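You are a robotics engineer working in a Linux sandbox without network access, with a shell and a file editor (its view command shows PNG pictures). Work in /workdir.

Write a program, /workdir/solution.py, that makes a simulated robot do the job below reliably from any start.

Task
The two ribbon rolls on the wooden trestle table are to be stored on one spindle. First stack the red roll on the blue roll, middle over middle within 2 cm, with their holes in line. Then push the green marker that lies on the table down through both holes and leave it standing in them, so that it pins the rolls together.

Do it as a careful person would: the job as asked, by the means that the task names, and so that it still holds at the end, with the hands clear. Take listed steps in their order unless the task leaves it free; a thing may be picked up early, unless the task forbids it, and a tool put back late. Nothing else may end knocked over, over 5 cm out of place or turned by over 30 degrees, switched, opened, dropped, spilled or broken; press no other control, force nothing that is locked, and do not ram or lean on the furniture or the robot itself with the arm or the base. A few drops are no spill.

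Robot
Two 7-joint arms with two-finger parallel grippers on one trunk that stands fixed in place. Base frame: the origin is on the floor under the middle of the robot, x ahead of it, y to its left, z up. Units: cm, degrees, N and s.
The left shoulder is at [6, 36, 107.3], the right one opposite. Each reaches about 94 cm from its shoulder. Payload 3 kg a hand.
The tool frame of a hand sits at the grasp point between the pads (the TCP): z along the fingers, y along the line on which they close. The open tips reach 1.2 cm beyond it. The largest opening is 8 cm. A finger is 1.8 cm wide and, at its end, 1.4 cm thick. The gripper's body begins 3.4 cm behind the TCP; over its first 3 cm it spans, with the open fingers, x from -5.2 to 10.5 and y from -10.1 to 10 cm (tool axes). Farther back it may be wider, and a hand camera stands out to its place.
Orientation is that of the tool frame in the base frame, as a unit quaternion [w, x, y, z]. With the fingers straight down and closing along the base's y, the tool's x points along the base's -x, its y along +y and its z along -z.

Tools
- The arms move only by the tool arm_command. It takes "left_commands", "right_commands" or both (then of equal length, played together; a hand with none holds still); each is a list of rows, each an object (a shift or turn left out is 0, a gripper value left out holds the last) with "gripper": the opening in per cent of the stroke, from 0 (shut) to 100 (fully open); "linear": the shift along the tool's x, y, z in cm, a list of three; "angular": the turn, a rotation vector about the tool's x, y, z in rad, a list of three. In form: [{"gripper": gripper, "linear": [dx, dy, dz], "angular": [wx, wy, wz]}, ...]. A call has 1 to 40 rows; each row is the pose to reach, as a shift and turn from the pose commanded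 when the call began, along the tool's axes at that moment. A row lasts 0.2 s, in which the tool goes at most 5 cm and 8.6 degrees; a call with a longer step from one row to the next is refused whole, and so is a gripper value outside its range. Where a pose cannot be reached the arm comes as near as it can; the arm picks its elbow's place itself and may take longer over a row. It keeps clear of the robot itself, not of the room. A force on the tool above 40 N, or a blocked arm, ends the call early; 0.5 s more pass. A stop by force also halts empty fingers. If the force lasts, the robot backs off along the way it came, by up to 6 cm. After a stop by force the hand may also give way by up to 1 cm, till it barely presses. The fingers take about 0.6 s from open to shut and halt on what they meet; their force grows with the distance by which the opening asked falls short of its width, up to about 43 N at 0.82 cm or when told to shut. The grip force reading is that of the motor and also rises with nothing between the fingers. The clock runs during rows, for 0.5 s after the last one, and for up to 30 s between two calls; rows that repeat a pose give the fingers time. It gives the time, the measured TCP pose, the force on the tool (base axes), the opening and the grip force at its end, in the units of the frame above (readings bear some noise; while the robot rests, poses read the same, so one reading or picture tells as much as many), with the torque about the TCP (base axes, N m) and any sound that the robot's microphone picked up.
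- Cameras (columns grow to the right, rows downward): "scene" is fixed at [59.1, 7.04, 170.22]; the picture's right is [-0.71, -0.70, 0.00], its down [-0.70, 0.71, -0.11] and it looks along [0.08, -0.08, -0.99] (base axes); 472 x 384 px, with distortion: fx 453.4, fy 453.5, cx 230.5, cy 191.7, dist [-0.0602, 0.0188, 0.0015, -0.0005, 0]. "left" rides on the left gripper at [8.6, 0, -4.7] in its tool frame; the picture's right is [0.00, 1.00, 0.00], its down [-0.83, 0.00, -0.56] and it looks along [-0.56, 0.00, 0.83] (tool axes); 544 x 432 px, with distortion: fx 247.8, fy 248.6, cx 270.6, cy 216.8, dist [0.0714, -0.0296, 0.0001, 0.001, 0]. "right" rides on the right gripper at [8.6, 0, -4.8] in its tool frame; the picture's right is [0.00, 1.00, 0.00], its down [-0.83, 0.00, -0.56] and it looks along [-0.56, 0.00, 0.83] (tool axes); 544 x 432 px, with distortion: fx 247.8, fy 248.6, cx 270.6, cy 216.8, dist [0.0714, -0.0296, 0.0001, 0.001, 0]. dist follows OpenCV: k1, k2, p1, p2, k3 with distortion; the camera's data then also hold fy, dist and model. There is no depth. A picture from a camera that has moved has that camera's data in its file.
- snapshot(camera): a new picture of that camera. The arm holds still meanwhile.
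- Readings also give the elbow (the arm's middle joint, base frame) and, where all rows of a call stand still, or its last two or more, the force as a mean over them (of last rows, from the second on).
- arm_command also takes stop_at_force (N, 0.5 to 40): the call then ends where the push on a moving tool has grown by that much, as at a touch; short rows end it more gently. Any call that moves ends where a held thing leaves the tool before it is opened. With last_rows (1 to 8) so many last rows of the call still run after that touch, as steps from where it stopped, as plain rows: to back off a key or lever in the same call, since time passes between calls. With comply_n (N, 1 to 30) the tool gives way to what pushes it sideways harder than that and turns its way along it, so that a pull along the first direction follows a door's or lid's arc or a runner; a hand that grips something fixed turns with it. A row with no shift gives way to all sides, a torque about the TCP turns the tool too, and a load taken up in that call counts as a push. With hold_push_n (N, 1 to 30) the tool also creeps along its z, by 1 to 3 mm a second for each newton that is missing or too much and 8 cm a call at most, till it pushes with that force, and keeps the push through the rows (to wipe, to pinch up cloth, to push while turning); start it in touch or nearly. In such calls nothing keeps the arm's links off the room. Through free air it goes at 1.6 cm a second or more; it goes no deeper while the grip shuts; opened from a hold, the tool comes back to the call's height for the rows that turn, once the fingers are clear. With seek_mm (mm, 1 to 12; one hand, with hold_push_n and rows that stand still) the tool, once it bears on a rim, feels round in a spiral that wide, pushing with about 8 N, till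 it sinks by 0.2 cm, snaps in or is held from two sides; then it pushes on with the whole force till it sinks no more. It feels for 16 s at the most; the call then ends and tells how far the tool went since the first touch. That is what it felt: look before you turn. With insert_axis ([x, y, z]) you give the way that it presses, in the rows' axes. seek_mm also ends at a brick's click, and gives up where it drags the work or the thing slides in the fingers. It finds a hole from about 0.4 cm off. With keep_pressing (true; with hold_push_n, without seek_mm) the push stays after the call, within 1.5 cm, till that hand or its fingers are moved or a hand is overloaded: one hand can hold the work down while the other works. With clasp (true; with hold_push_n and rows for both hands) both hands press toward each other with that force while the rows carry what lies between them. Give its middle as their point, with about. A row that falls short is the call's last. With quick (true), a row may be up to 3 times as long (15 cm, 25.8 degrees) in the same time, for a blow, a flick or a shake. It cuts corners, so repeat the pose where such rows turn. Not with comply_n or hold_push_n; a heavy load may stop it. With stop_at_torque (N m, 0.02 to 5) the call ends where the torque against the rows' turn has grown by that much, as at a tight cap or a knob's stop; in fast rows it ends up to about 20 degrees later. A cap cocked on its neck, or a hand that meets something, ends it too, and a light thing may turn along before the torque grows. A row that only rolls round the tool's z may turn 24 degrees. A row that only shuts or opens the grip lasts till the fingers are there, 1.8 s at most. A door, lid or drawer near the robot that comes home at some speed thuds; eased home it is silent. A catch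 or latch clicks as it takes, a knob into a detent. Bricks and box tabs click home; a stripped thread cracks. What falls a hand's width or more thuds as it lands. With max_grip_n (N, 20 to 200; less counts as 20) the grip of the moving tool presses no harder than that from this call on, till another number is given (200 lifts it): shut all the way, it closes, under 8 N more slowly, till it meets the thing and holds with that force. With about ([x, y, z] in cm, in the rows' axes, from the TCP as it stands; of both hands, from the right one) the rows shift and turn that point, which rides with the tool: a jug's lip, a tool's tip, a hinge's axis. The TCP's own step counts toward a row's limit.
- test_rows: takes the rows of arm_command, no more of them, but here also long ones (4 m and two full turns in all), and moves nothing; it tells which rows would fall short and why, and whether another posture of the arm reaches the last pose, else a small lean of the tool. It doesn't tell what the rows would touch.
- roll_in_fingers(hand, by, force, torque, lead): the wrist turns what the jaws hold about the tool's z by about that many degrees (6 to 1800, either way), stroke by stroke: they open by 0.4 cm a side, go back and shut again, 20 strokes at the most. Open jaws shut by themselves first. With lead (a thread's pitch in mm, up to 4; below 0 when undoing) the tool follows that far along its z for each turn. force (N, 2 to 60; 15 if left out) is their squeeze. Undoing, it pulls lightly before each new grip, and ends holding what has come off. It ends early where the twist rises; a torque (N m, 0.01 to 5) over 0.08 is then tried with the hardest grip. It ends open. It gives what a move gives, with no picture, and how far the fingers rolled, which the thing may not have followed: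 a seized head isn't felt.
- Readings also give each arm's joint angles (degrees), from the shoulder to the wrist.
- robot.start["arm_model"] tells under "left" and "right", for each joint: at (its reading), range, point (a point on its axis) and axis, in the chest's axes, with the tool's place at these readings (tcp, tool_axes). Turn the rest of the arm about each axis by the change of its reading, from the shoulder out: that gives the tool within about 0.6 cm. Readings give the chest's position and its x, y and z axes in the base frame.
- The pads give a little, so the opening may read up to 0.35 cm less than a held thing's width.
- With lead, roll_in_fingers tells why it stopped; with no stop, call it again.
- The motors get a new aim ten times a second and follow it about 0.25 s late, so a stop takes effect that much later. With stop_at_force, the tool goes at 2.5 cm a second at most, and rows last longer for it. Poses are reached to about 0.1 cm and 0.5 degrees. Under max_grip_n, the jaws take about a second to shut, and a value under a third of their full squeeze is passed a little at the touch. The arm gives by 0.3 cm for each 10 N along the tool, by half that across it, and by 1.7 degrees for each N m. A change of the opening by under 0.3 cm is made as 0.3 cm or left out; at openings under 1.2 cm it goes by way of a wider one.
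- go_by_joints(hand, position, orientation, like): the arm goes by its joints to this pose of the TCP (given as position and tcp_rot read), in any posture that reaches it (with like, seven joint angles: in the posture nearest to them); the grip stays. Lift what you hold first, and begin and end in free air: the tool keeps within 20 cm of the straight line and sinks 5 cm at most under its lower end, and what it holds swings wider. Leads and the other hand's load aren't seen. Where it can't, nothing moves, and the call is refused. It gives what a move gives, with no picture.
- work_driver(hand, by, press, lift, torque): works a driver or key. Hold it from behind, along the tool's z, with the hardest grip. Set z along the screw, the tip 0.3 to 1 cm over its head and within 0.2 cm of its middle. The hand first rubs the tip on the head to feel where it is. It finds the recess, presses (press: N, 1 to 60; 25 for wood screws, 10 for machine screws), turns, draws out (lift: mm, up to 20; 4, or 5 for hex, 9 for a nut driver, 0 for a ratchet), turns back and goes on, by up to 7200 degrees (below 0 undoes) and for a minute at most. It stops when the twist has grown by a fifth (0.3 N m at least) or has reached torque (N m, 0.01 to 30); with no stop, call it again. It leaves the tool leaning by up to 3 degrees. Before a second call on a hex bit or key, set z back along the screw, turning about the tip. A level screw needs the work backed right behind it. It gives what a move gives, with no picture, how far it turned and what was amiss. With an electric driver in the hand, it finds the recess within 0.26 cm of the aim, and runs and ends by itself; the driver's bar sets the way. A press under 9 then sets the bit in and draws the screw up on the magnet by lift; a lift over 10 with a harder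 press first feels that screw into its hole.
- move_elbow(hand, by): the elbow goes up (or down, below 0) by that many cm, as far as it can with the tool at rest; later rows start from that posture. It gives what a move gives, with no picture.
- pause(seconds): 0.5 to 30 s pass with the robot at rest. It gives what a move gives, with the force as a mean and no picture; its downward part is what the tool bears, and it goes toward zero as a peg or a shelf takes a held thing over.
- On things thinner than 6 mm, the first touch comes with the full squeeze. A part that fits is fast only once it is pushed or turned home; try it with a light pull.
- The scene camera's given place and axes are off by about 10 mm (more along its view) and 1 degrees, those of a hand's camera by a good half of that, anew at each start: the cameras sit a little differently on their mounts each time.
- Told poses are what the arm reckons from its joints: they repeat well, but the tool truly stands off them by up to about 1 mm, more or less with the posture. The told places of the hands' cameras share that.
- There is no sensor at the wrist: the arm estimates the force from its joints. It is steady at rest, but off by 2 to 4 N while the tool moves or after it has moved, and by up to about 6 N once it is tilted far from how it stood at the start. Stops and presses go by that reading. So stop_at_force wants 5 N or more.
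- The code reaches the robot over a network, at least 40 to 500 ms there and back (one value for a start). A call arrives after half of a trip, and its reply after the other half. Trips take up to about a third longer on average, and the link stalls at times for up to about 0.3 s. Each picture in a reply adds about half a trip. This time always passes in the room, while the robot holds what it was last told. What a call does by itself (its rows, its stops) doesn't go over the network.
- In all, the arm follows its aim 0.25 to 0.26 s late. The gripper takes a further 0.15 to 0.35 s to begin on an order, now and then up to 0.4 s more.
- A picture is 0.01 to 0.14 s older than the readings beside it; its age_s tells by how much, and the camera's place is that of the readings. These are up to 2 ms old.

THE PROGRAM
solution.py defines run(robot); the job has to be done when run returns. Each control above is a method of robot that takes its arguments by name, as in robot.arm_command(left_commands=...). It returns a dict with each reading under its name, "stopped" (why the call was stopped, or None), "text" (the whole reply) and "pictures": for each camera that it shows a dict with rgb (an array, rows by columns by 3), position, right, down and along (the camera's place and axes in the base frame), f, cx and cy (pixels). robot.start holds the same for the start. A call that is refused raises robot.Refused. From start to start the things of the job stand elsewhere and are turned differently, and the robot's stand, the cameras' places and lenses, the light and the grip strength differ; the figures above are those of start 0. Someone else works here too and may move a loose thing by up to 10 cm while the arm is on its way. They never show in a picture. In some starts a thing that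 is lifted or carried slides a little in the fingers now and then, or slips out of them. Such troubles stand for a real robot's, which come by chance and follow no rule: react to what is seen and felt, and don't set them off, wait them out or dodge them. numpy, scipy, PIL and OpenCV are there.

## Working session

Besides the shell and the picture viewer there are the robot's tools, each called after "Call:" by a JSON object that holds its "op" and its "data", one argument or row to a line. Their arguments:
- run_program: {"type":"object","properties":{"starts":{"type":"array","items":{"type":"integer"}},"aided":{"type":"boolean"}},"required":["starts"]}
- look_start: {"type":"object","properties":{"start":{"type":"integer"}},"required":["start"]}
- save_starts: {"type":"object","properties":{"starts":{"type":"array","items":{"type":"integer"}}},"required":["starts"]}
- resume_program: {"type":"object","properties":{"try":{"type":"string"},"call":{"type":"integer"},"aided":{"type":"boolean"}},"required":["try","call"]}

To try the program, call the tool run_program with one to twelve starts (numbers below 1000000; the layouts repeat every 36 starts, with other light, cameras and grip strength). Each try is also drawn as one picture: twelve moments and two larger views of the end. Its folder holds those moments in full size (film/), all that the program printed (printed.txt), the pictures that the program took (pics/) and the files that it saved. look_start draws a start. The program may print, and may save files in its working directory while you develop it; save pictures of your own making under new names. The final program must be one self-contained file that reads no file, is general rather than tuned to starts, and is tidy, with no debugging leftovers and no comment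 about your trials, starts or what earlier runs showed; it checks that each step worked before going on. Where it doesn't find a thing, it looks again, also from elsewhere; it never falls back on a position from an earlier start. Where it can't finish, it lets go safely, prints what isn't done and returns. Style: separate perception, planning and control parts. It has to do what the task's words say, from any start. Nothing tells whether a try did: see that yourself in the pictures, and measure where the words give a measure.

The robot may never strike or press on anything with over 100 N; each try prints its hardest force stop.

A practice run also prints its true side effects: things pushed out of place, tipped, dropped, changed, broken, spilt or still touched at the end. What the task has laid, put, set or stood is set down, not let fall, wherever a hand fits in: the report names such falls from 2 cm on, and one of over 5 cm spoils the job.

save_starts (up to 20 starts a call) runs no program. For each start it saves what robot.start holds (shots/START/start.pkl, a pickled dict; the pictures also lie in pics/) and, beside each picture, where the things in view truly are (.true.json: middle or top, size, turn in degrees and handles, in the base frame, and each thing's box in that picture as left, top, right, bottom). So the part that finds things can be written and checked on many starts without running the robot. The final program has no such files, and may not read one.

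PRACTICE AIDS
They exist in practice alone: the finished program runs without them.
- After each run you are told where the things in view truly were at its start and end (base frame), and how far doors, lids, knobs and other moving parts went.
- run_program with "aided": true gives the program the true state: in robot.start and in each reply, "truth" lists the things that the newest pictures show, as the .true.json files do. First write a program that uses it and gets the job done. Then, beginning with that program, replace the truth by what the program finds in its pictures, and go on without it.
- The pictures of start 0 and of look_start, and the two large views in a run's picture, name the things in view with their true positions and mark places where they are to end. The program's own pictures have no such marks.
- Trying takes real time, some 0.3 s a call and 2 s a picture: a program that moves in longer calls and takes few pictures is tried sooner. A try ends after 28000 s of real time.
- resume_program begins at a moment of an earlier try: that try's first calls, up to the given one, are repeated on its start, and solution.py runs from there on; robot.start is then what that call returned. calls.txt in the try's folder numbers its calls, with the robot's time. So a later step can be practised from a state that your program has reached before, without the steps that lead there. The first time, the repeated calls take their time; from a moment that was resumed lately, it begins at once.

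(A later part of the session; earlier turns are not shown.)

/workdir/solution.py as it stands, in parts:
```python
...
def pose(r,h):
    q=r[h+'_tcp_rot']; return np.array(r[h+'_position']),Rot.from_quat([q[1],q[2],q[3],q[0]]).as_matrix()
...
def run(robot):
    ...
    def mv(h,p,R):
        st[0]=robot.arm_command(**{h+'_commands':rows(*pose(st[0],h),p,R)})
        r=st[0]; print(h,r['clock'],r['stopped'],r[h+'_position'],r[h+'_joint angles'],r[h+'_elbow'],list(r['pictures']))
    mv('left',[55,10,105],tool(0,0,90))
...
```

View /workdir/dev/t.png

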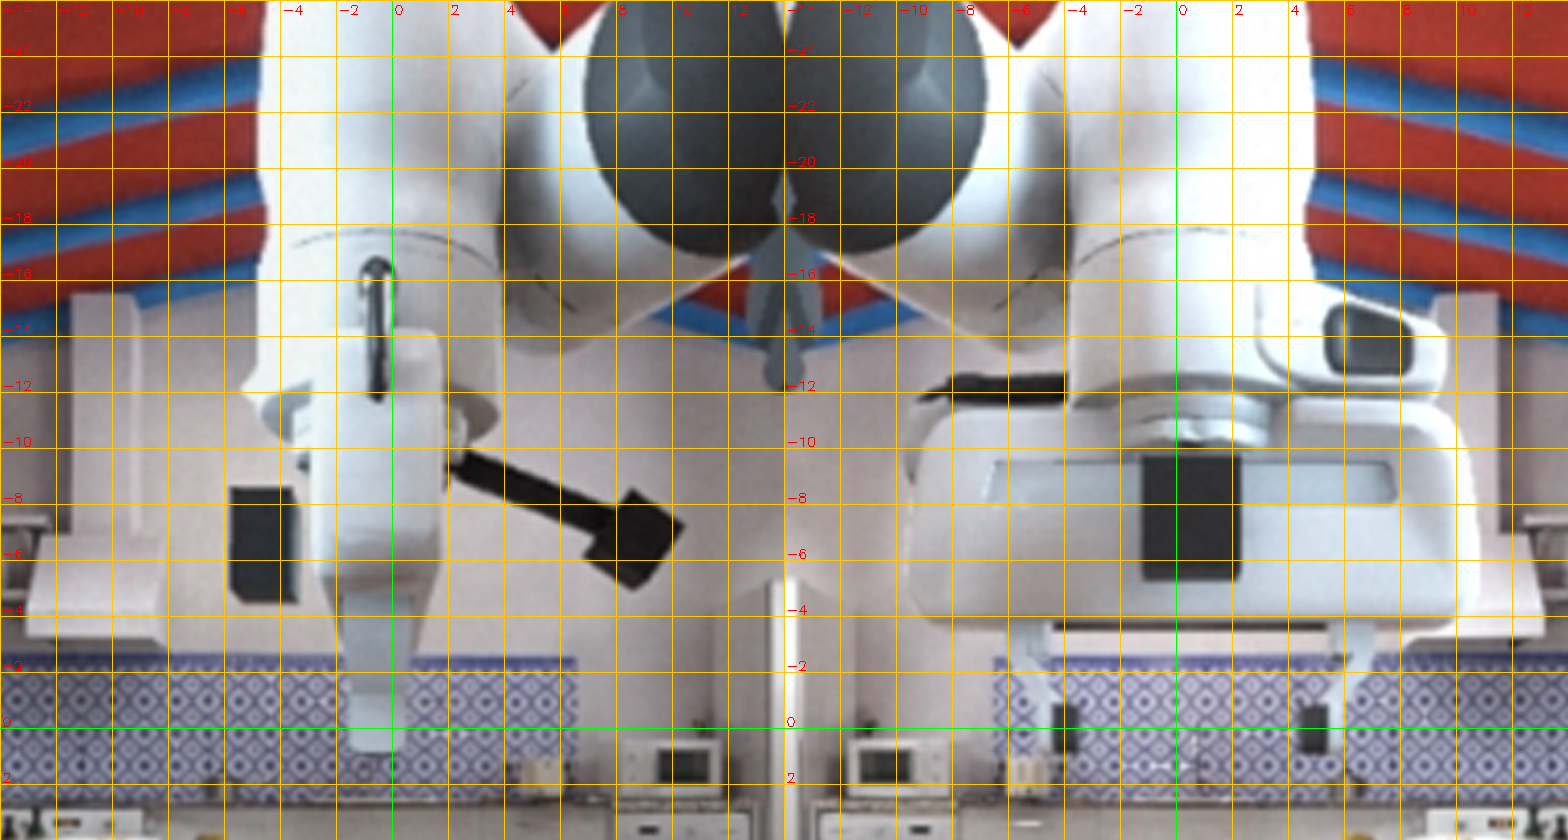

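```bash
mkdir -p /workdir/src; cd /workdir; cat > src/a_head.py <<'E'
"""Stack the red ribbon roll on the blue one and pin the two with the green marker.

The file has four parts: geometry, perception, planning and control.
Lengths are in cm and angles in radians, unless a name or comment says otherwise.
"""
from dataclasses import dataclass

import cv2
import numpy as np
from scipy import ndimage
from scipy.optimize import least_squares
from scipy.spatial.transform import Rotation

HANDS = ("left", "right")
UP = np.array([0.0, 0.0, 1.0])

# Nominal sizes of the things. The table's height is only a first guess and gets measured.
TABLE_HEIGHT = 76.0
ROLL_RADIUS = 3.4
ROLL_HEIGHT = 2.4
HOLE_RADIUS = 1.3
MARKER_LENGTH = 13.8
MARKER_RADIUS = 0.66
MARKER_CONE = 1.8


# ======================================================================================
# Geometry
# ======================================================================================

def unit(vector):
    return vector / np.linalg.norm(vector, axis=-1, keepdims=True)


def turn(rotvec):
    return Rotation.from_rotvec(rotvec).as_matrix()


def cross_matrix(v):
    return np.array([[0.0, -v[2], v[1]], [v[2], 0.0, -v[0]], [-v[1], v[0], 0.0]])


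def heading(azimuth):
    return np.array([np.cos(azimuth), np.sin(azimuth), 0.0])


def azimuth_of(vector):
    return float(np.arctan2(vector[1], vector[0]))


def plane_axes(normal):
    """Two unit vectors at right angles to each other and to the normal."""
    first = unit(np.cross(np.eye(3)[np.argmin(np.abs(normal))], normal))
    return first, np.cross(normal, first)


@dataclass
class Pose:
    """A frame: its origin, and its axes as the columns of a matrix."""
    origin: np.ndarray
    axes: np.ndarray

    def shifted(self, by):
        return Pose(self.origin + by, self.axes)

    def to_base(self, points):
        return self.origin + points @ self.axes.T

    def to_local(self, points):
        return (points - self.origin) @ self.axes


def tool_pose(reading, hand):
    w, x, y, z = reading[hand + "_tcp_rot"]
    return Pose(np.array(reading[hand + "_position"], float), Rotation.from_quat([x, y, z, w]).as_matrix())


def tool_axes(azimuth, tilt):
    """Tool axes with the hand's camera on the side of the azimuth and the fingers swung
    from straight down toward that side by the tilt; the jaws close horizontally."""
    ahead = heading(azimuth)
    x = np.cos(tilt) * ahead + np.sin(tilt) * UP
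    z = np.sin(tilt) * ahead - np.cos(tilt) * UP
    return np.column_stack([x, np.cross(z, x), z])


E
cat > src/b_view.py <<'E'
# ======================================================================================
# Perception
# ======================================================================================

class View:
    """One picture with its camera. `told` is the camera's pose as given, `pose` as corrected."""

    def __init__(self, name, picture):
        self.name = name
        self.rgb = np.asarray(picture["rgb"], np.float32)
        self.focal = np.array([picture["f"], picture.get("fy", picture["f"])])
        self.centre = np.array([picture["cx"], picture["cy"]])
        self.distortion = np.array(picture.get("dist", np.zeros(5)), float)
        axes = np.column_stack([picture["right"], picture["down"], picture["along"]])
        self.told = Pose(np.array(picture["position"], float), Rotation.from_matrix(axes).as_matrix())
        self.pose = self.told

    def project(self, points):
        """Pixels of base-frame points; those outside the lens's field get negative ones."""
        local = self.pose.to_local(points)
        depth = np.maximum(local[..., 2], 1e-3)
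        x, y = local[..., 0] / depth, local[..., 1] / depth
        r2 = np.minimum(x * x + y * y, 3.0)
        k1, k2, p1, p2, k3 = self.distortion
        radial = 1 + r2 * (k1 + r2 * (k2 + r2 * k3))
        bent = np.stack([x * radial + 2 * p1 * x * y + p2 * (r2 + 2 * x * x),
                         y * radial + p1 * (r2 + 2 * y * y) + 2 * p2 * x * y], axis=-1)
        return np.where((r2 < 3.0)[..., None], bent * self.focal + self.centre, -1e3)

    def shows(self, pixels, border=2):
        height, width = self.rgb.shape[:2]
        u, v = pixels[..., 0], pixels[..., 1]
        return (u >= border) & (u < width - 1 - border) & (v >= border) & (v < height - 1 - border)

    def sample(self, pixels, image=None):
        """Values at a two-dimensional array of pixels."""
        return cv2.remap(self.rgb if image is None else image, pixels.astype(np.float32), None,
                         cv2.INTER_LINEAR, borderMode=cv2.BORDER_REPLICATE)

    def flatten(self, middle, half, step, normal=UP):
        """The picture laid onto a square in a plane: its points, colours and where it is seen."""
        first, second = plane_axes(normal)
        ticks = np.arange(-half, half + step / 2, step)
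        points = middle + ticks[None, :, None] * first + ticks[:, None, None] * second
        pixels = self.project(points)
        return points, self.sample(pixels), self.shows(pixels)

    def pixel_size(self, point):
        return float(np.linalg.norm(point - self.pose.origin) / self.focal[0])


def tint(rgb, colour):
    """How purely each pixel has the named colour; wood, white and grey give zero or less."""
    r, g, b = np.moveaxis(rgb, -1, 0)
    if colour == "red":
        return (r - 2.0 * g + 0.7 * np.minimum(b - g, 0)) / (r + 20)
    if colour == "blue":
        return (b - 0.65 * r - 0.55 * g) / (b + 20)
    return (g - 0.75 * r - 0.35 * b) / (g + 20)


def find_edges(view, points, across, reach, image=None, sign=0):
    """Search `reach` pixels to either side of each model point for the strongest edge.

    `across` points over the edge in space. With a sign, only a rise (1) or a fall (-1) of a
    one-channel image counts. Gives the edges' pixels, the search directions and the strengths.
    """
    pixels = view.project(points)
    directions = unit(view.project(points + 0.01 * across) - pixels + 1e-9)
    sideways = directions[:, ::-1] * [1, -1]
    offsets = np.arange(-reach - 2.0, reach + 2.25, 0.5)
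    lines = pixels[:, None] + offsets[None, :, None] * directions[:, None]
    profile = sum(view.sample(lines + side * sideways[:, None], image) for side in (-1, 0, 1)) / 3
    slope = 2 * ndimage.gaussian_filter1d(profile, 1.4, axis=1, order=1)
    strength = (sign * slope if sign else np.linalg.norm(slope, axis=-1))
    best = 4 + np.argmax(strength[:, 4:-4], axis=1)
    rows = np.arange(len(points))
    before, peak, after = (strength[rows, best + k] for k in (-1, 0, 1))
    is_peak = (peak >= before) & (peak >= after) & view.shows(pixels, 3)
    fraction = np.clip((before - after) / np.minimum(2 * (before - 2 * peak + after), -1e-6), -0.5, 0.5)
    found = pixels + (offsets[best] + 0.5 * fraction)[:, None] * directions
    return found, directions, np.where(is_peak, peak, 0.0)


def fit_outline(view, outline, guess, slack, reaches, image=None, sign=0, least=2.0):
    """Fit a model's edges to a picture.

    `outline(parameters)` gives the edge points and the directions across them; `slack` says how
    far each parameter may be from the guess. Gives the parameters and which points lie on an edge.
    """
    guess = np.asarray(guess, float)
    parameters = guess
    for reach in reaches:
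        found, directions, strength = find_edges(view, *outline(parameters), reach, image, sign)
        weight = (strength > least).astype(float)

        def misses(trial):
            return np.sum((view.project(outline(trial)[0]) - found) * directions, axis=1)

        def residuals(trial):
            return np.concatenate([weight * misses(trial), 0.5 * (trial - guess) / slack])

        parameters = least_squares(residuals, parameters, loss="cauchy", f_scale=max(0.4, reach / 5),
                                   max_nfev=12).x
    return parameters, (np.abs(misses(parameters)) < 1.0) & (weight > 0)


E
cat > src/c_roll.py <<'E'
@dataclass
class Roll:
    """A roll, by the middle of its upper face and that face's normal."""
    top: np.ndarray
    normal: np.ndarray

    @property
    def bottom(self):
        return self.top - ROLL_HEIGHT * self.normal

    @property
    def lean(self):
        return float(np.arccos(np.clip(self.normal[2], -1, 1)))

    def seen_from(self, pose):
        return Roll(pose.to_local(self.top), self.normal @ pose.axes)

    def carried_by(self, pose):
        return Roll(pose.to_base(self.top), pose.axes @ self.normal)

    def distance(self, points):
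        offset = points - (self.top + self.bottom) / 2
        along = offset @ self.normal
        radial = np.linalg.norm(offset - along[..., None] * self.normal, axis=-1)
        return np.hypot(np.maximum(radial - ROLL_RADIUS, 0), np.maximum(np.abs(along) - ROLL_HEIGHT / 2, 0))


def spokes(normal, count):
    first, second = plane_axes(normal)
    angles = np.linspace(0, 2 * np.pi, count, endpoint=False)[:, None]
    return np.cos(angles) * first + np.sin(angles) * second


def ring_candidates(view, middle, reach, colour, normal=UP, count=4):
    """Places in a plane where the picture has the two circles of a roll's face, the best first."""
    step = 0.1 if reach < 15 and view.pixel_size(middle) < 0.12 else 0.2
    points, rgb, seen = view.flatten(middle, reach + 4.5, step, normal)
    rgb = cv2.GaussianBlur(rgb, (0, 0), 0.12 / step)
    gx, gy = (cv2.Sobel(rgb, cv2.CV_32F, *order) / (8 * step) for order in ((1, 0), (0, 1)))
    xx, yy, xy = (np.sum(product, axis=-1) for product in (gx * gx, gy * gy, gx * gy))
    scale = (seen / (xx + yy + 50.0 ** 2)).astype(np.float32)
    ticks = np.arange(-round(4.4 / step), round(4.4 / step) + 1) * step
    radius, angle = np.hypot(*np.meshgrid(ticks, ticks)), np.arctan2(*np.meshgrid(ticks, ticks)[::-1])

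    def average(image, kernel, factor=1.0):
        return cv2.filter2D(image, -1, (kernel * factor / kernel.sum()).astype(np.float32))

    def roundness(size):
        band = np.exp(-0.5 * ((radius - size) / 0.1) ** 2)
        return (average((xx - yy) * scale, band, np.cos(2 * angle))
                + average(2 * xy * scale, band, np.sin(2 * angle)))

    coloured = average((tint(rgb, colour) > 0.05).astype(np.float32) * seen.astype(np.float32),
                       (radius > HOLE_RADIUS) & (radius < ROLL_RADIUS))
    score = np.sqrt(np.maximum(roundness(HOLE_RADIUS), 0) * np.maximum(roundness(ROLL_RADIUS), 0))
    score *= 0.6 + 0.4 * coloured
    peaks = (score == ndimage.maximum_filter(score, int(1.0 / step))) & (score > 0.1)
    peaks &= np.linalg.norm(points - middle, axis=-1) <= reach
    return points[peaks][np.argsort(-score[peaks])[:count]]


def fit_roll(view, guess, may_lean=False):
    """Fit the rim and the hole of a roll's upper face. Gives the roll and the share of edge found."""
    count = 60
    first, second = plane_axes(guess.normal)
    ring = spokes(guess.normal, count)
    radii = np.repeat([HOLE_RADIUS, ROLL_RADIUS], count)[:, None]

    def leaned(parameters):
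        return turn(parameters[3] * first + parameters[4] * second)

    def outline(parameters):
        outward = np.tile(ring @ leaned(parameters).T, (2, 1))
        return parameters[:3] + radii * outward, outward

    give = 0.5 if may_lean else 1e-4
    wide = max(2.0, 0.3 / view.pixel_size(guess.top))
    parameters, on_edge = fit_outline(view, outline, [*guess.top, 0, 0], np.array([3, 3, 3, give, give]),
                                      (wide, wide, max(1.5, wide / 2), 1.5))
    support = min(on_edge[:count].mean(), on_edge[count:].mean() + 0.15)
    return Roll(parameters[:3], leaned(parameters) @ guess.normal), support


def roll_has_colour(view, roll, colour):
    """Whether the face has the colour or, where it glares, the wall that shows has."""
    ring = spokes(roll.normal, 40)
    face = np.stack([roll.top + size * ring for size in (1.8, 2.4, 3.0)])
    rgb = view.sample(view.project(face))
    coloured = tint(rgb, colour) > 0.05
    if coloured.mean() > 0.5:
        return True
    facing = ring @ unit(view.pose.origin - roll.top) > 0.2
    if not facing.any() or (coloured | (rgb.min(axis=-1) > 0.6 * rgb.max(axis=-1))).mean() < 0.8:
        return False
    wall = np.stack([roll.top + ROLL_RADIUS * ring[facing] - depth * roll.normal for depth in (0.8, 1.6)])
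    return (tint(view.sample(view.project(wall)), colour) > 0.05).mean() > 0.5


def find_roll(view, colour, middle, reach, normal=UP, may_lean=False):
    """The roll of that colour whose face lies within `reach` of `middle`, about in its plane."""
    best, best_support = None, 0.6
    for place in ring_candidates(view, middle, reach, colour, normal):
        roll, support = fit_roll(view, Roll(place, normal), may_lean)
        if support > best_support and roll_has_colour(view, roll, colour):
            best, best_support = roll, support
            if support > 0.85:
                break
    return best


E
cat > src/d_marker.py <<'E'
@dataclass
class Marker:
    """The marker, by its middle and the direction toward its pointed end."""
    middle: np.ndarray
    axis: np.ndarray

    def end(self, sense):
        """The pointed end (sense 1) or the capped one (sense -1)."""
        return self.middle + sense * MARKER_LENGTH / 2 * self.axis

    def seen_from(self, pose):
        return Marker(pose.to_local(self.middle), self.axis @ pose.axes)

    def carried_by(self, pose):
        return Marker(pose.to_base(self.middle), pose.axes @ self.axis)

    def distance(self, points):
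        offset = points - self.middle
        along = np.clip(offset @ self.axis, -MARKER_LENGTH / 2, MARKER_LENGTH / 2)
        return np.linalg.norm(offset - along[..., None] * self.axis, axis=-1) - MARKER_RADIUS


def find_lying_marker(view, middle, reach):
    """The green rod of the marker's size that lies in the level plane through `middle`."""
    step = 0.08 if reach < 15 else 0.15
    points, rgb, seen = view.flatten(middle, reach + MARKER_LENGTH / 2 + 1, step)
    green = (tint(cv2.GaussianBlur(rgb, (0, 0), 0.8), "green") > 0.0) & seen
    green = ndimage.binary_closing(ndimage.binary_opening(green), iterations=int(0.25 / step))
    labels, _ = ndimage.label(green)
    best, best_miss = None, 1.5
    for label in 1 + np.flatnonzero(np.bincount(labels.ravel())[1:] * step ** 2 > 6.0):
        body = points[labels == label]
        centroid = body.mean(axis=0)
        axis = np.linalg.svd(body - centroid, full_matrices=False)[2][0]
        along = (body - centroid) @ axis
        low, high = along.min(), along.max()
        width = len(body) * step ** 2 / (high - low)
        spread = np.std((body - centroid) @ np.cross(UP, axis))
        miss = abs(high - low - MARKER_LENGTH + 0.2)
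        if miss < best_miss and 0.7 < width < 2.4 and spread < 0.75:
            pointed = 1 if np.sum(along > high - 1.5) < np.sum(along < low + 1.5) else -1
            best, best_miss = Marker(centroid + axis * (low + high) / 2, pointed * axis), miss
    return best


E
cat > dev/lib.py <<'E'
import glob, pickle, json, numpy as np, cv2, os
src=''.join(open(f).read() for f in sorted(glob.glob('/workdir/src/*.py')))
open('/tmp/sol_dev.py','w').write(src)
exec(compile(src,'/tmp/sol_dev.py','exec'))
def load(i): return pickle.load(open(f'/workdir/shots/{i}/start.pkl','rb'))
def truth(i):
    t=json.load(open(f'/workdir/shots/{i}/pics/000_scene.true.json'))['things']
    r=[x for x in t if x['name']=='ribbon roll']; m=[x for x in t if x['name']=='marker'][0]
    return r[0],r[1],m
def picview(path):
    c=json.load(open(path[:-4]+'.json')); c['rgb']=cv2.imread(path)[:,:,::-1]
    return View(os.path.basename(path)[4:-4],c)
np.set_printoptions(precision=2,suppress=True,linewidth=170)
E
cat > dev/t_start.py <<'E'
from lib import *
import time
for i in range(40):
    s=load(i); r,b,m=truth(i); line=f'{i:2d}'; t0=time.time()
    for c in ('scene','left','right'):
        v=View(c,s['pictures'][c]); line+=f' |{c[0]}'
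        for col,t in(('red',r),('blue',b)):
            f=find_roll(v,col,np.array([65,-10,78.4]),65)
            if f is None: line+='    --    '; continue
            ray=f.top-v.pose.origin; p=v.pose.origin+ray*(78.4-v.pose.origin[2])/ray[2]
            line+=f' {np.linalg.norm(p[:2]-t["centre"][:2]):4.1f}/{f.top[2]-78.4:+4.1f}'
        f=find_lying_marker(v,np.array([65,-10,76.68]),65)
        line+='    --   ' if f is None else f' {np.linalg.norm(f.middle[:2]-m["centre"][:2]):4.1f}/{(np.degrees(azimuth_of(f.axis))-m["yaw"]+90+180)%360-180:+4.0f}'
    print(line,f'{time.time()-t0:.1f}s')
E
cd dev; python3 t_start.py
```

```text
 0 |s  2.0/-1.7  2.1/-1.6  2.0/  -0 |l    --      0.5/+0.3  0.3/  -0 |r  1.2/-0.7  1.2/-0.5  0.6/  -0 1.6s
 1 |s  1.3/-0.9  1.1/-0.5  1.1/  +1 |l  0.4/-0.7  0.5/-0.8    --    |r  0.6/-0.9  0.3/-0.8  0.3/  +1 1.4s
 2 |s  1.4/-1.0  1.4/-0.2  1.7/  +0 |l    --      0.5/-1.4 72.4/+134 |r  1.0/+0.2  0.8/+0.2  0.6/  -0 1.5s
 3 |s  1.1/-1.3  0.8/-0.3  1.2/  -0 |l  0.2/-0.1  0.7/+0.5  1.1/  +1 |r    --      0.8/+0.2  0.7/  +1 1.5s
 4 |s  2.2/-0.2  1.9/+0.2  2.2/  -0 |l  0.3/-1.3  0.4/-1.0  0.1/  +2 |r  0.9/-0.5  0.9/-0.3  0.9/  +1 1.5s
 5 |s  2.2/-2.4  1.8/-2.3  2.3/  -0 |l  0.5/+0.5  0.6/+0.3 77.3/-157 |r  1.4/-0.7 31.6/-1.1  0.7/  +0 1.5s
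 6 |s  1.4/-1.5  1.2/-0.8  1.1/  +0 |l    --        --        --    |r    --      0.1/-0.0  0.3/  -0 1.6s
 7 |s  0.6/-0.3  0.7/-0.4  0.9/  +0 |l  1.0/-1.1  1.0/-0.9  1.4/  +1 |r  1.0/-0.3  0.9/+0.0  1.1/  -2 1.4s
 8 |s  1.4/+1.5  1.4/+1.9  1.6/  -2 |l  0.2/-0.4    --     69.4/ -48 |r    --      0.9/-0.2  0.8/  +0 1.6s
 9 |s  0.5/+2.2  1.4/+2.7  1.0/  +0 |l  0.8/-0.9  1.0/-0.8  0.9/  -1 |r    --      0.4/+1.1  0.9/  +0 1.6s
10 |s  1.6/+0.3  1.5/-0.5  1.6/  -1 |l  1.1/-0.1  1.0/-0.1 74.0/ -59 |r    --      1.5/-0.4  0.7/  -1 1.5s
11 |s  1.9/-0.0  1.7/+0.2  1.9/  +1 |l    --      0.5/-0.8    --    |r    --      0.6/-0.0  0.4/  +0 1.6s
12 |s  0.7/+0.2  0.8/+0.8  0.5/  -0 |l  0.4/-0.2  0.3/-0.0  0.3/  -0 |r    --      0.2/-0.5  0.4/  -1 1.6s
13 |s  3.3/-2.6  2.6/-2.2  3.0/  +0 |l  0.2/+0.3  0.3/-0.2  0.4/  +1 |r    --      0.6/-0.8  0.8/  -0 1.5s
14 |s  2.1/-0.2  2.3/-1.3  2.9/  -0 |l  0.6/-1.7  1.7/-1.6    --    |r    --      1.9/-1.0  1.1/  +2 1.5s
15 |s  1.4/+0.1  1.1/+0.3  1.2/  +1 |l    --      0.2/-0.4  0.3/  +1 |r    --      1.1/+0.7  1.1/  -0 1.6s
16 |s  3.3/+1.5  2.8/+0.9  2.9/  -2 |l  0.8/+0.1  0.6/+0.1    --    |r  2.3/-1.5  1.6/-1.1  1.5/  +0 1.4s
17 |s  2.3/-0.2  2.4/+0.2  2.4/  -0 |l    --      1.3/-0.7    --    |r  1.0/+0.1  0.9/+0.2  0.7/  -1 1.5s
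18 |s    --      1.3/+0.4  1.7/  +0 |l  1.2/-0.6  0.7/-0.2  0.5/  +0 |r    --      0.7/+0.2  0.5/  +1 1.5s
19 |s  0.8/+0.2  0.8/-0.4  0.6/  -0 |l    --      1.4/+1.0    --    |r  0.7/-0.0  0.7/+0.1  0.8/  +0 1.5s
20 |s  2.0/-0.8  1.9/-0.1    --    |l    --      0.2/+0.4  0.5/  -0 |r    --      1.5/+1.1  1.2/  -0 1.6s
21 |s  0.7/+0.0  0.7/+0.2  0.8/  +1 |l  0.6/+0.4    --     60.9/ -70 |r  1.5/+1.1  0.9/+0.7  1.1/  -1 1.5s
22 |s  1.8/+1.3  1.4/+0.6  1.6/  -0 |l  0.3/-0.2    --      0.3/  -1 |r    --      1.1/+0.3  1.0/  +0 1.5s
23 |s  1.5/-3.4  0.7/-2.3  1.6/  +1 |l  0.3/+0.4    --      1.2/  -1 |r    --      2.1/+1.8  1.0/  +1 1.6s
24 |s  1.6/-0.4  1.6/+0.1  1.7/  +0 |l  1.1/+0.3  1.3/+0.3  1.6/  -0 |r  0.2/-0.0  0.2/-0.1  0.2/  -1 1.5s
25 |s  2.2/+0.3  2.2/+0.2  2.0/  +0 |l  1.0/-0.7  1.2/-0.9    --    |r    --      0.9/-1.1  0.9/  +2 1.5s
26 |s  2.5/+0.1  2.6/-0.2  2.8/  -0 |l  1.2/+1.5    --        --    |r    --      0.7/+0.3  0.6/  -0 1.6s
27 |s  0.8/+0.2  0.8/+0.1  0.9/  +0 |l  0.9/-0.6  1.5/-0.8  1.1/  +2 |r  1.3/-0.9  1.2/-0.3  1.2/  +0 1.5s
28 |s  1.4/-1.9  0.9/-1.7  0.9/  -0 |l  1.0/-1.0  1.3/-1.1 61.7/+149 |r    --      0.4/-0.3  0.6/  +0 1.5s
29 |s  1.4/+0.5  1.8/+1.3  1.5/  +1 |l  0.5/+0.1  0.7/-0.2  0.8/  +0 |r    --        --      0.4/  -0 1.6s
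30 |s  2.2/+0.6  2.2/+0.4  2.0/  -0 |l  0.9/-0.3  0.9/-0.4  1.3/-179 |r  0.3/-0.2  0.2/-0.4  0.9/  -0 1.4s
31 |s  1.7/-0.2  1.7/-0.1  1.5/  +0 |l  0.5/-0.9  0.6/-0.6  1.6/  -0 |r    --      0.5/-0.1  0.6/  +0 1.5s
32 |s  2.1/-0.1  2.3/-1.0  2.2/  +1 |l  1.7/+0.4    --        --    |r  1.0/-1.2  1.0/-0.9  1.2/  +2 1.5s
33 |s  3.2/+0.9  3.0/+0.3  2.8/  -0 |l  0.3/+0.2  0.1/+0.1 58.1/ +70 |r  2.5/+0.8  2.0/+0.6  1.9/  +1 1.4s
34 |s  1.9/+1.4  2.0/+1.8  1.8/  -0 |l    --      0.6/+0.7  0.8/  +1 |r  0.1/-0.0  0.1/+0.5  0.1/  +1 1.4s
35 |s  3.1/-0.5  3.7/+0.8  3.8/  +1 |l  1.1/+1.1  2.3/+1.3  2.4/  -0 |r  0.7/+0.4  0.9/+0.8  0.2/  +1 1.5s
36 |s  1.7/-1.0  1.8/-0.5  1.0/  -2 |l  0.7/-0.6  0.8/-0.6    --    |r  1.1/+0.5  1.0/+0.5  0.5/  -0 1.4s
37 |s  1.6/-0.2  1.7/-0.0  1.9/  +0 |l  0.3/+0.3  0.5/+0.3  0.6/  +1 |r  1.0/+0.1  1.0/+0.2  1.0/  -1 1.5s
38 |s  1.8/+1.6  2.3/+2.0  3.0/  -0 |l  1.0/-1.2  1.1/-1.0  1.1/  +1 |r  0.1/+0.2  0.2/+0.0  0.4/  -0 1.4s
39 |s  1.1/+1.1  0.7/+0.9  0.5/  +0 |l  1.3/-1.2  2.7/-1.3  1.6/  +0 |r  1.2/+0.5  1.2/+0.6  0.8/  +0 1.4s
```

```bash
cd /workdir/dev; cat > t_crop.py <<'E'
from lib import *
ims=[]
def crop(i,c,p,w=100):
    v=View(c,load(i)['pictures'][c]); u=v.project(np.array(p,float))
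    ims.append(cv2.putText(cv2.resize(cv2.getRectSubPix(v.rgb[:,:,::-1].astype(np.uint8).copy(),(w,w),tuple(map(float,u))),(300,300),interpolation=cv2.INTER_CUBIC),f'{i}{c}',(4,20),0,0.6,(0,255,255),2))
crop(18,'scene',truth(18)[0]['centre']); crop(20,'scene',truth(20)[2]['centre']); crop(30,'left',truth(30)[2]['centre'])
v=View('right',load(5)['pictures']['right']); crop(5,'right',find_roll(v,'blue',np.array([65,-10,78.4]),65).top)
v=View('left',load(2)['pictures']['left']); crop(2,'left',find_lying_marker(v,np.array([65,-10,76.68]),65).middle)
crop(0,'left',truth(0)[0]['centre']);crop(11,'left',truth(11)[0]['centre']);crop(15,'left',truth(15)[0]['centre']);crop(8,'left',truth(8)[1]['centre']);crop(21,'left',truth(21)[1]['centre'])
cv2.imwrite('t.png',np.vstack([np.hstack(ims[:5]),np.hstack(ims[5:])]))
v=View('left',load(0)['pictures']['left'])
for p in ring_candidates(v,np.array([65,-10,78.4]),65,'red'):
    r,s=fit_roll(v,Roll(p,UP)); print(p,r.top,s,roll_has_colour(v,r,'red'), v.sample(v.project((r.top+2.4*spokes(UP,4))[None]))[0].round())
E
python3 t_crop.py
```

```text
[78.1 17.1 78.4] [78.09 17.15 78.54] 1.0 False [[200. 109. 128.]
 [200. 122. 142.]
 [193. 100. 117.]
 [191.  82.  99.]]
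[89.7 10.5 78.4] [89.43 10.63 78.67] 1.0 False [[148. 182. 241.]
 [135. 169. 235.]
 [131. 168. 236.]
 [133. 168. 236.]]
[87.5 11.3 78.4] [88.81 10.82 76.99] 0.7333333333333333 False [[138. 175. 238.]
 [ 12.  22.  55.]
 [ 29.  41.  82.]
 [ 29.  44.  89.]]
[58.3 44.7 78.4] [58.34 44.56 78.78] 0.5666666666666667 False [[ 92.  49.  37.]
 [154. 124. 112.]
 [154. 139. 125.]
 [127.  75.  72.]]
```

View /workdir/dev/t.png

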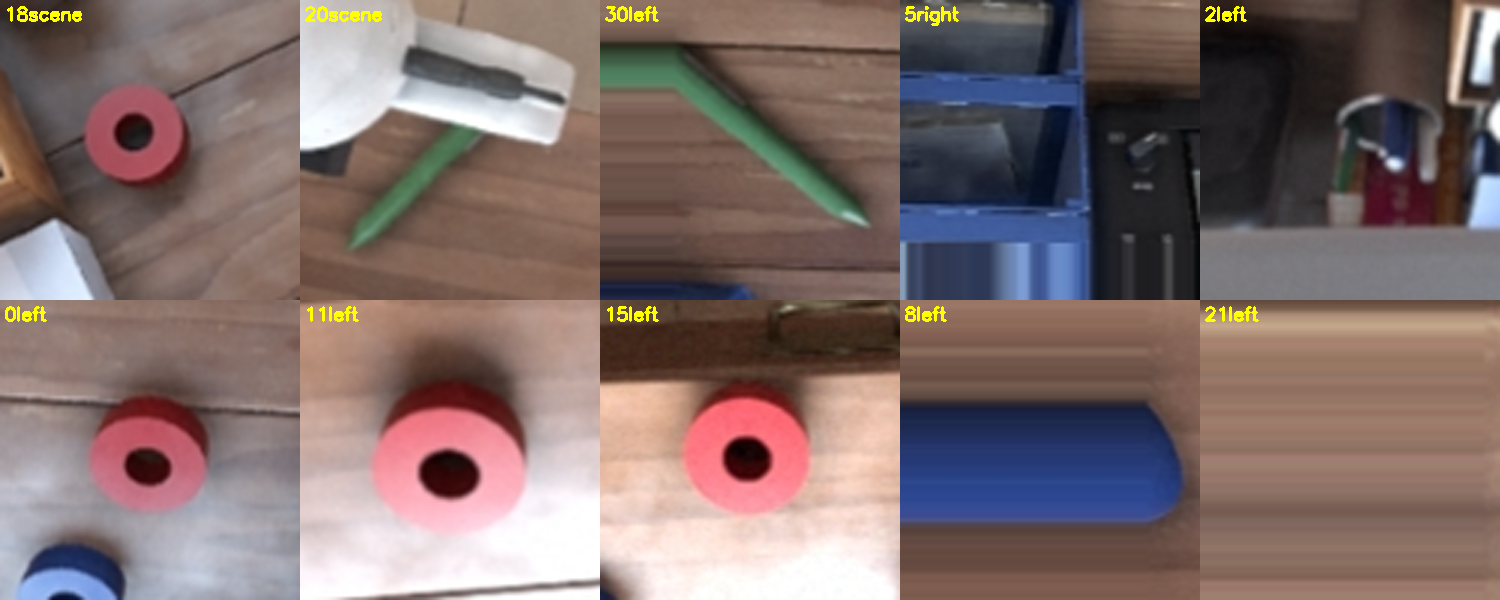

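```bash
cd /workdir; python3 - <<'E'
import re
p='src/b_view.py'; s=open(p).read()
s=s.replace("return (r - 2.0 * g + 0.7 * np.minimum(b - g, 0)) / (r + 20)","return (r - g - 3 * np.maximum(g - b, 0)) / (r + 20) - 0.17")
open(p,'w').write(s)
p='src/d_marker.py'; s=open(p).read()
s=s.replace("""    best, best_miss = None, 1.5
""","""    cut_off = set(labels[ndimage.binary_dilation(~seen, iterations=2)])
    best, best_miss = None, 1.5
""").replace("and spread < 0.75:","and spread < 0.75 and label not in cut_off:")
open(p,'w').write(s)
E
cat > src/g_arm.py <<'E'
# ======================================================================================
# Planning
# ======================================================================================

# Balls (x, y, z, radius) in the tool frame that enclose the gripper's body, its camera and the wrist.
HAND_BALLS = np.array(
    [[0, y, z, 2.3] for y in np.linspace(-8.2, 8.2, 9) for z in (-5.6, -8.4)]
    + [[-4.0, 0, z, 1.8] for z in (-5.4, -7.2)]
    + [[9.1, 0, -6.4, 2.1], [5.5, 0, -8.2, 1.2], [-3, 6.5, -13.3, 2.8], [0, -7.5, -12, 2.5]]
    + [[0, 0, z, 5.0] for z in (-14, -19, -25)])
ARM_RADII = np.array([6.0, 6.0, 7.0, 7.5, 7.5, 8.0, 7.5])


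def finger_balls(opening):
    return np.array([[0, side * (opening / 2 + out), z, radius] for side in (-1, 1)
                     for out, z, radius in ((0.7, 0.3, 0.9), (1.6, -2.2, 1.2))])


class Arm:
    """Kinematics of one arm; every method takes a whole batch of postures."""

    def __init__(self, start, hand):
        model = start["arm_model"][hand]
        chest = Pose(np.array(start["chest position"]), np.array(start["chest axes"]).T)
        self.zero = np.radians(model["at"])
        self.low, self.high = np.radians(model["range"]).T
        self.points = chest.to_base(np.array(model["point"]))
        self.axes = unit(np.array(model["axis"]) @ chest.axes.T)
        tool = Rotation.from_matrix(chest.axes @ np.array(model["tool_axes"]).T).as_matrix()
        self.tool = Pose(chest.to_base(np.array(model["tcp"])), tool)
        self.shoulder = self.points[0]

    def forward(self, postures):
        """The tool's origins and axes, and each joint's point and axis."""
        axes, shift = np.tile(np.eye(3), (len(postures), 1, 1)), np.zeros((len(postures), 3))
        joint_points, joint_axes = [], []
        for point, axis, angle in zip(self.points, self.axes, (postures - self.zero).T):
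            joint_points.append(axes @ point + shift)
            joint_axes.append(axes @ axis)
            cross, angle = cross_matrix(axis), angle[:, None, None]
            axes = axes @ (np.eye(3) + np.sin(angle) * cross + (1 - np.cos(angle)) * (cross @ cross))
            shift = joint_points[-1] - axes @ point
        return (axes @ self.tool.origin + shift, axes @ self.tool.axes,
                np.stack(joint_points, axis=1), np.stack(joint_axes, axis=1))

    def pose(self, posture):
        origins, axes = self.forward(posture[None])[:2]
        return Pose(origins[0], axes[0])

    def balls(self, postures, on_tool):
        """Middles and radii of the balls that enclose the arm, with those given in the tool frame."""
        origins, axes, points, joint_axes = self.forward(postures)
        elbow, wrist = points[:, 3], points[:, 5]
        links = [wrist + 6 * joint_axes[:, 5], wrist - 6 * joint_axes[:, 5],
                 *(wrist + share * (elbow - wrist) for share in (0.25, 0.5, 0.75, 1.0)), (elbow + self.shoulder) / 2]
        tool = origins[:, None] + np.einsum("nij,kj->nki", axes, on_tool[:, :3])
        return np.concatenate([tool, np.stack(links, axis=1)], axis=1), np.concatenate([on_tool[:, 3], ARM_RADII])

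    def margin(self, postures):
        """How far the postures keep from the nearest end of a joint's range."""
        return np.minimum(postures - self.low, self.high - postures).min(axis=-1)

    def inverse(self, origins, axes, seeds, stay=False, steps=40):
        """Postures for tool poses and whether they reach them. They keep off the joints' ends and
        have the elbow up or, with `stay`, remain near the seeds."""
        postures = seeds.copy()
        rest = seeds if stay else np.zeros_like(seeds)
        pull = np.full(7, 0.02) if stay else np.array([0, 0, 0.03, 0, 0.008, 0, 0])
        low, high = self.low + 0.45, self.high - 0.45
        straight = np.radians([-999, -999, -999, 29, -999, -999, -999])
        for _ in range(steps):
            tips, tool, points, joint_axes = self.forward(postures)
            miss = np.hstack([origins - tips, 30 * Rotation.from_matrix(axes @ tool.transpose(0, 2, 1)).as_rotvec()])
            jacobian = np.concatenate([np.cross(joint_axes, tips[:, None] - points), 30 * joint_axes], axis=2)
            excess = np.clip(postures, low, high) - postures
            stiffness = 0.3 * (excess != 0)
            damping = 0.05 + 2 * np.linalg.norm(miss, axis=1, keepdims=True)
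            hessian = jacobian @ jacobian.transpose(0, 2, 1) + (pull + stiffness + damping)[:, :, None] * np.eye(7)
            gradient = np.einsum("nij,nj->ni", jacobian, miss) + pull * (rest - postures) + stiffness * excess
            step = np.linalg.solve(hessian, gradient[..., None])[..., 0]
            step *= np.minimum(1, 0.35 / (np.abs(step).max(axis=1, keepdims=True) + 1e-9))
            postures = np.clip(postures + step, np.maximum(self.low, straight), self.high)
        return postures, np.linalg.norm(miss, axis=1) < 0.05

    def seeds(self, origins):
        """First guesses for `inverse`: the arm aimed at each place, with the wrist turned in four ways."""
        offset = origins - self.shoulder
        aimed = np.radians([0, 20, 0, 85, 0, 50, 0]) + np.zeros((4, len(origins), 7))
        aimed[:, :, 0] = np.sign(self.axes[0, 2]) * np.arctan2(offset[:, 1], offset[:, 0])
        aimed[:, :, 6] = np.linspace(self.low[6] + 0.6, self.high[6] - 0.6, 4)[:, None]
        return aimed


E
cat > dev/t_ik.py <<'E'
from lib import *
import time
s=load(0); A=Arm(s,'left'); B=Arm(s,'right')
print(A.pose(np.radians([17.6, 2.3, 10.4, 119.0, -0.4, 58.6, 28.3])).origin, A.pose(np.radians([84.6, 95.3, -116.2, 111.2, 85.2, 116.0, 118.6])).origin, B.pose(np.radians([31.3, -5.0, -26.1, 131.3, 62.1, 65.7, -119.2])).origin)
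for d in (45,60,80,86,88,89,90,90.5):
  for t in (0,33,42,-57):
    az=np.radians(-20); o=A.shoulder*[1,1,0]+d*heading(az)+[0,0,80.6 if t>=0 else 84.5]; R=tool_axes(az+(np.pi if t<0 else 0),np.radians(t))
    sd=A.seeds(o[None]).reshape(-1,7)
    q,ok=A.inverse(np.tile(o,(4,1)),np.tile(R,(4,1,1)),sd)
    if ok.any(): k=np.argmax(ok*A.margin(q)+ok); print(d,t,ok*1,np.degrees(q[k]).round())
t0=time.time(); A.inverse(np.tile(o,(1000,1)),np.tile(R,(1000,1,1)),np.tile(sd,(250,1))); print(time.time()-t0)
E
cd dev; python3 t_ik.py
```

```text
[ 55.01  10.03 104.99] [ 58.54  16.89 104.97] [ 54.96 -17.97 107.93]
45 0 [1 1 1 0] [  20.   16.   -0.  146.   -0.   18. -180.]
45 33 [0 0 1 0] [ -45.   32.   52.  143. -142.   20.  -64.]
60 0 [1 1 1 0] [  20.   32.    0.  116.   -0.   32. -180.]
60 33 [1 1 1 1] [  20.   34.    0.  133.    0.  -20. -180.]
60 42 [0 0 1 0] [ -27.   44.   42.  118. -143.   19.  -65.]
80 0 [1 1 1 0] [  20.   73.    0.   40.   -0.   67. -180.]
80 33 [1 1 1 0] [  19.   56.    1.   85.   -3.    6. -178.]
80 42 [1 1 1 1] [  19.   58.   -1.   88.   -8.   -8. -172.]
80 -57 [1 1 1 1] [  47.   61.  -31.   75.  143.   10. -115.]
86 33 [1 1 1 0] [  20.   69.    0.   61.   -1.   18. -180.]
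86 42 [1 1 1 0] [  19.   69.    1.   66.   -3.    4. -178.]
86 -57 [1 1 1 1] [ 22.  72.  12.  51.  86. -11. -92.]
88 33 [1 1 1 0] [  20.   76.    0.   48.   -0.   24. -180.]
88 42 [1 1 1 0] [  20.   74.    0.   55.   -0.    9. -180.]
88 -57 [1 1 1 1] [ 20.  72.   3.  62.  15. -11. -17.]
89 33 [1 1 1 0] [  20.   82.    0.   35.   -0.   30. -180.]
89 42 [1 1 1 0] [  20.   78.    0.   48.   -0.   12. -180.]
89 -57 [1 1 1 1] [20. 75.  0. 57.  0. -9. -0.]
90 42 [1 1 1 0] [  20.   84.    0.   36.   -0.   18. -180.]
90 -57 [1 1 1 1] [20. 78.  0. 50.  0. -5. -0.]
90.5 -57 [1 1 1 1] [20. 80.  0. 46. -0. -3.  0.]
0.1467585563659668
```

```bash
cd /workdir; cat > dev/exp1.py <<'E'

def run(robot):
    arms={h:Arm(robot.start,h) for h in HANDS}
    st={'r':robot.start}
    T=[t for t in robot.start['truth'] if t['name'] in('ribbon roll','marker')]
    red=np.array(T[0]['centre'])+[0,0,1.2]; blue=np.array(T[1]['centre'])+[0,0,1.2]; mk=np.array(T[2]['centre']); max_=heading(np.radians(T[2]['yaw']-90))
    def log(tag,h):
        r=st['r']; print(tag,h,r['clock'],r['stopped'],r[h+'_position'],r[h+'_joint angles'],'F',r[h+'_ft_force'],'w',r[h+'_grip_width'],r[h+'_finger_force'])
    def ik(h,P):
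        A=arms[h]; sd=A.seeds(P.origin[None]).reshape(-1,7)
        q,ok=A.inverse(np.tile(P.origin,(4,1)),np.tile(P.axes,(4,1,1)),sd)
        now=np.radians(st['r'][h+'_joint angles'])
        k=np.argmax(ok*(10+np.minimum(A.margin(q),0.3)-0.1*np.abs(q[:,4]))); return q[k] if ok.any() else None
    def go(h,P,tag=''):
        q=ik(h,P); x,y,z,w=Rotation.from_matrix(P.axes).as_quat()
        try:
            st['r']=robot.go_by_joints(hand=h,position=P.origin.tolist(),orientation=[w,x,y,z],like=np.degrees(q).tolist())
        except robot.Refused as e: print('REFUSED',e); raise
        print('   want',P.origin.round(2),np.degrees(q).round(1)); log('go '+tag,h)
    def line(h,P,tag='',step=3,g=None,**kw):
        c=tool_pose(st['r'],h); d=c.to_local(P.origin); w=Rotation.from_matrix(c.axes.T@P.axes).as_rotvec()
        n=int(max(np.linalg.norm(d)/step,np.linalg.norm(w)/0.13))+1
        rows=[dict(linear=(d*k/n).tolist(),angular=(w*k/n).tolist()) for k in range(1,n+1)]
        if g is not None:
            for r in rows: r['gripper']=g
        st['r']=robot.arm_command(**{h+'_commands':rows},**kw); print('   want',P.origin.round(2)); log('line '+tag,h)
    def grip(h,g,**kw):
        st['r']=robot.arm_command(**{h+'_commands':[dict(gripper=g)]},**kw); log('grip',h)
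    def snap(h,tag): robot.snapshot(camera=h); print('snap',tag)
    def park(h): go(h,Pose(arms[h].shoulder+[38,0,5],tool_axes(np.pi,0)),'park')
    dist=lambda h,p: np.linalg.norm((p-arms[h].shoulder)[:2])
    h=min(HANDS,key=lambda h:max(dist(h,red),dist(h,blue))); o=HANDS[1-HANDS.index(h)]
    park(o)
    cen=(red+blue+mk)/3; az=azimuth_of(cen-arms[h].shoulder); R=tool_axes(az,np.radians(34))
    first=True
    for p in (red,blue,mk):
        P=Pose(np.array([p[0],p[1],106])-8*heading(az),R)
        (go if first else line)(h,P,'survey'); first=False; snap(h,'s0')
        line(h,P.shifted(5*heading(az+np.pi/2))); snap(h,'s1')
        line(h,P.shifted(-5*heading(az))); snap(h,'s2')
    near=min((red,blue),key=lambda p:dist(h,p)); az=azimuth_of(near-arms[h].shoulder)
    R0=tool_axes(az,np.radians(20))
    for roll in (0,90,180):
        go(h,Pose(near-16*R0[:,2],R0@turn([0,0,-np.radians(roll)])),'cal'); snap(h,'cal')
    tilt=np.radians(33); az=azimuth_of(red-arms[h].shoulder)
    G=Pose(red-[0,0,0.4]-0.2*heading(az),tool_axes(az,tilt))
    go(h,G.shifted(10*UP),'hover'); snap(h,'hover'); line(h,G.shifted(3.5*UP)); snap(h,'low')
    line(h,G,'down',step=0.5,stop_at_force=8); grip(h,0,max_grip_n=30); print(st['r']['text']); snap(h,'held')
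    line(h,G.shifted(7*UP)); snap(h,'lifted')
    az=azimuth_of(blue-arms[h].shoulder); G=Pose(blue+[0,0,2.0]-0.2*heading(az),tool_axes(az,tilt))
    go(h,G.shifted(4.5*UP-7*heading(az)),'look'); snap(h,'look')
    line(h,G.shifted(1.2*UP)); snap(h,'over')
    line(h,G.shifted(-0.6*UP),'put',step=0.1,stop_at_force=6); print(st['r']['text'])
    grip(h,100); line(h,G.shifted(9*UP)); snap(h,'after'); line(h,G.shifted(9*UP-14*heading(az))); snap(h,'after2')
    line(h,G.shifted(18*UP-14*heading(az)))
    best=None
    for hh in HANDS:
        for sense in (1,-1):
            u=sense*max_; G=Pose(mk*[1,1,0]+[0,0,77.6]-1.5*u,tool_axes(azimuth_of(u),tilt))
            az=azimuth_of(blue-arms[hh].shoulder); Ri=tool_axes(az+np.pi,tilt-np.pi/2)
            I=Pose(blue*[1,1,0]+[0,0,76+8.4]-0.92*heading(az),Ri)
            if best is None and ik(hh,G) is not None and ik(hh,I) is not None: best=(hh,G,I,az,sense)
    hh,G,I,az,sense=best; print('marker',hh,sense)
    if hh!=h: park(h)
    h=hh
    go(h,G.shifted(12*UP),'hover'); snap(h,'mhover'); line(h,G.shifted(3.5*UP),g=45); snap(h,'mlow')
    line(h,G.shifted(1*UP)); line(h,G.shifted(-0.6*UP),'touch',step=0.1,stop_at_force=6)
    line(h,G); grip(h,0,max_grip_n=30); snap(h,'mheld')
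    line(h,G.shifted(16*UP)); snap(h,'mlifted')
    go(h,I.shifted(10.8*UP-9*heading(az)),'ilook'); snap(h,'ilook')
    line(h,I.shifted(6.3*UP)); snap(h,'iover')
    line(h,I.shifted(1*UP),'ins',step=0.4,stop_at_force=6); line(h,I.shifted(-0.8*UP),'ins',step=0.1,stop_at_force=6); snap(h,'in')
    grip(h,70); line(h,tool_pose(st['r'],h).shifted(-10*Ri[:,2] if 0 else -10*I.axes[:,2])); snap(h,'done')
    line(h,tool_pose(st['r'],h).shifted(-8*heading(az)+3*UP)); snap(h,'done2'); snap('scene','end')
E
cat src/*.py dev/exp1.py > solution.py
```

```text
(no output)
```

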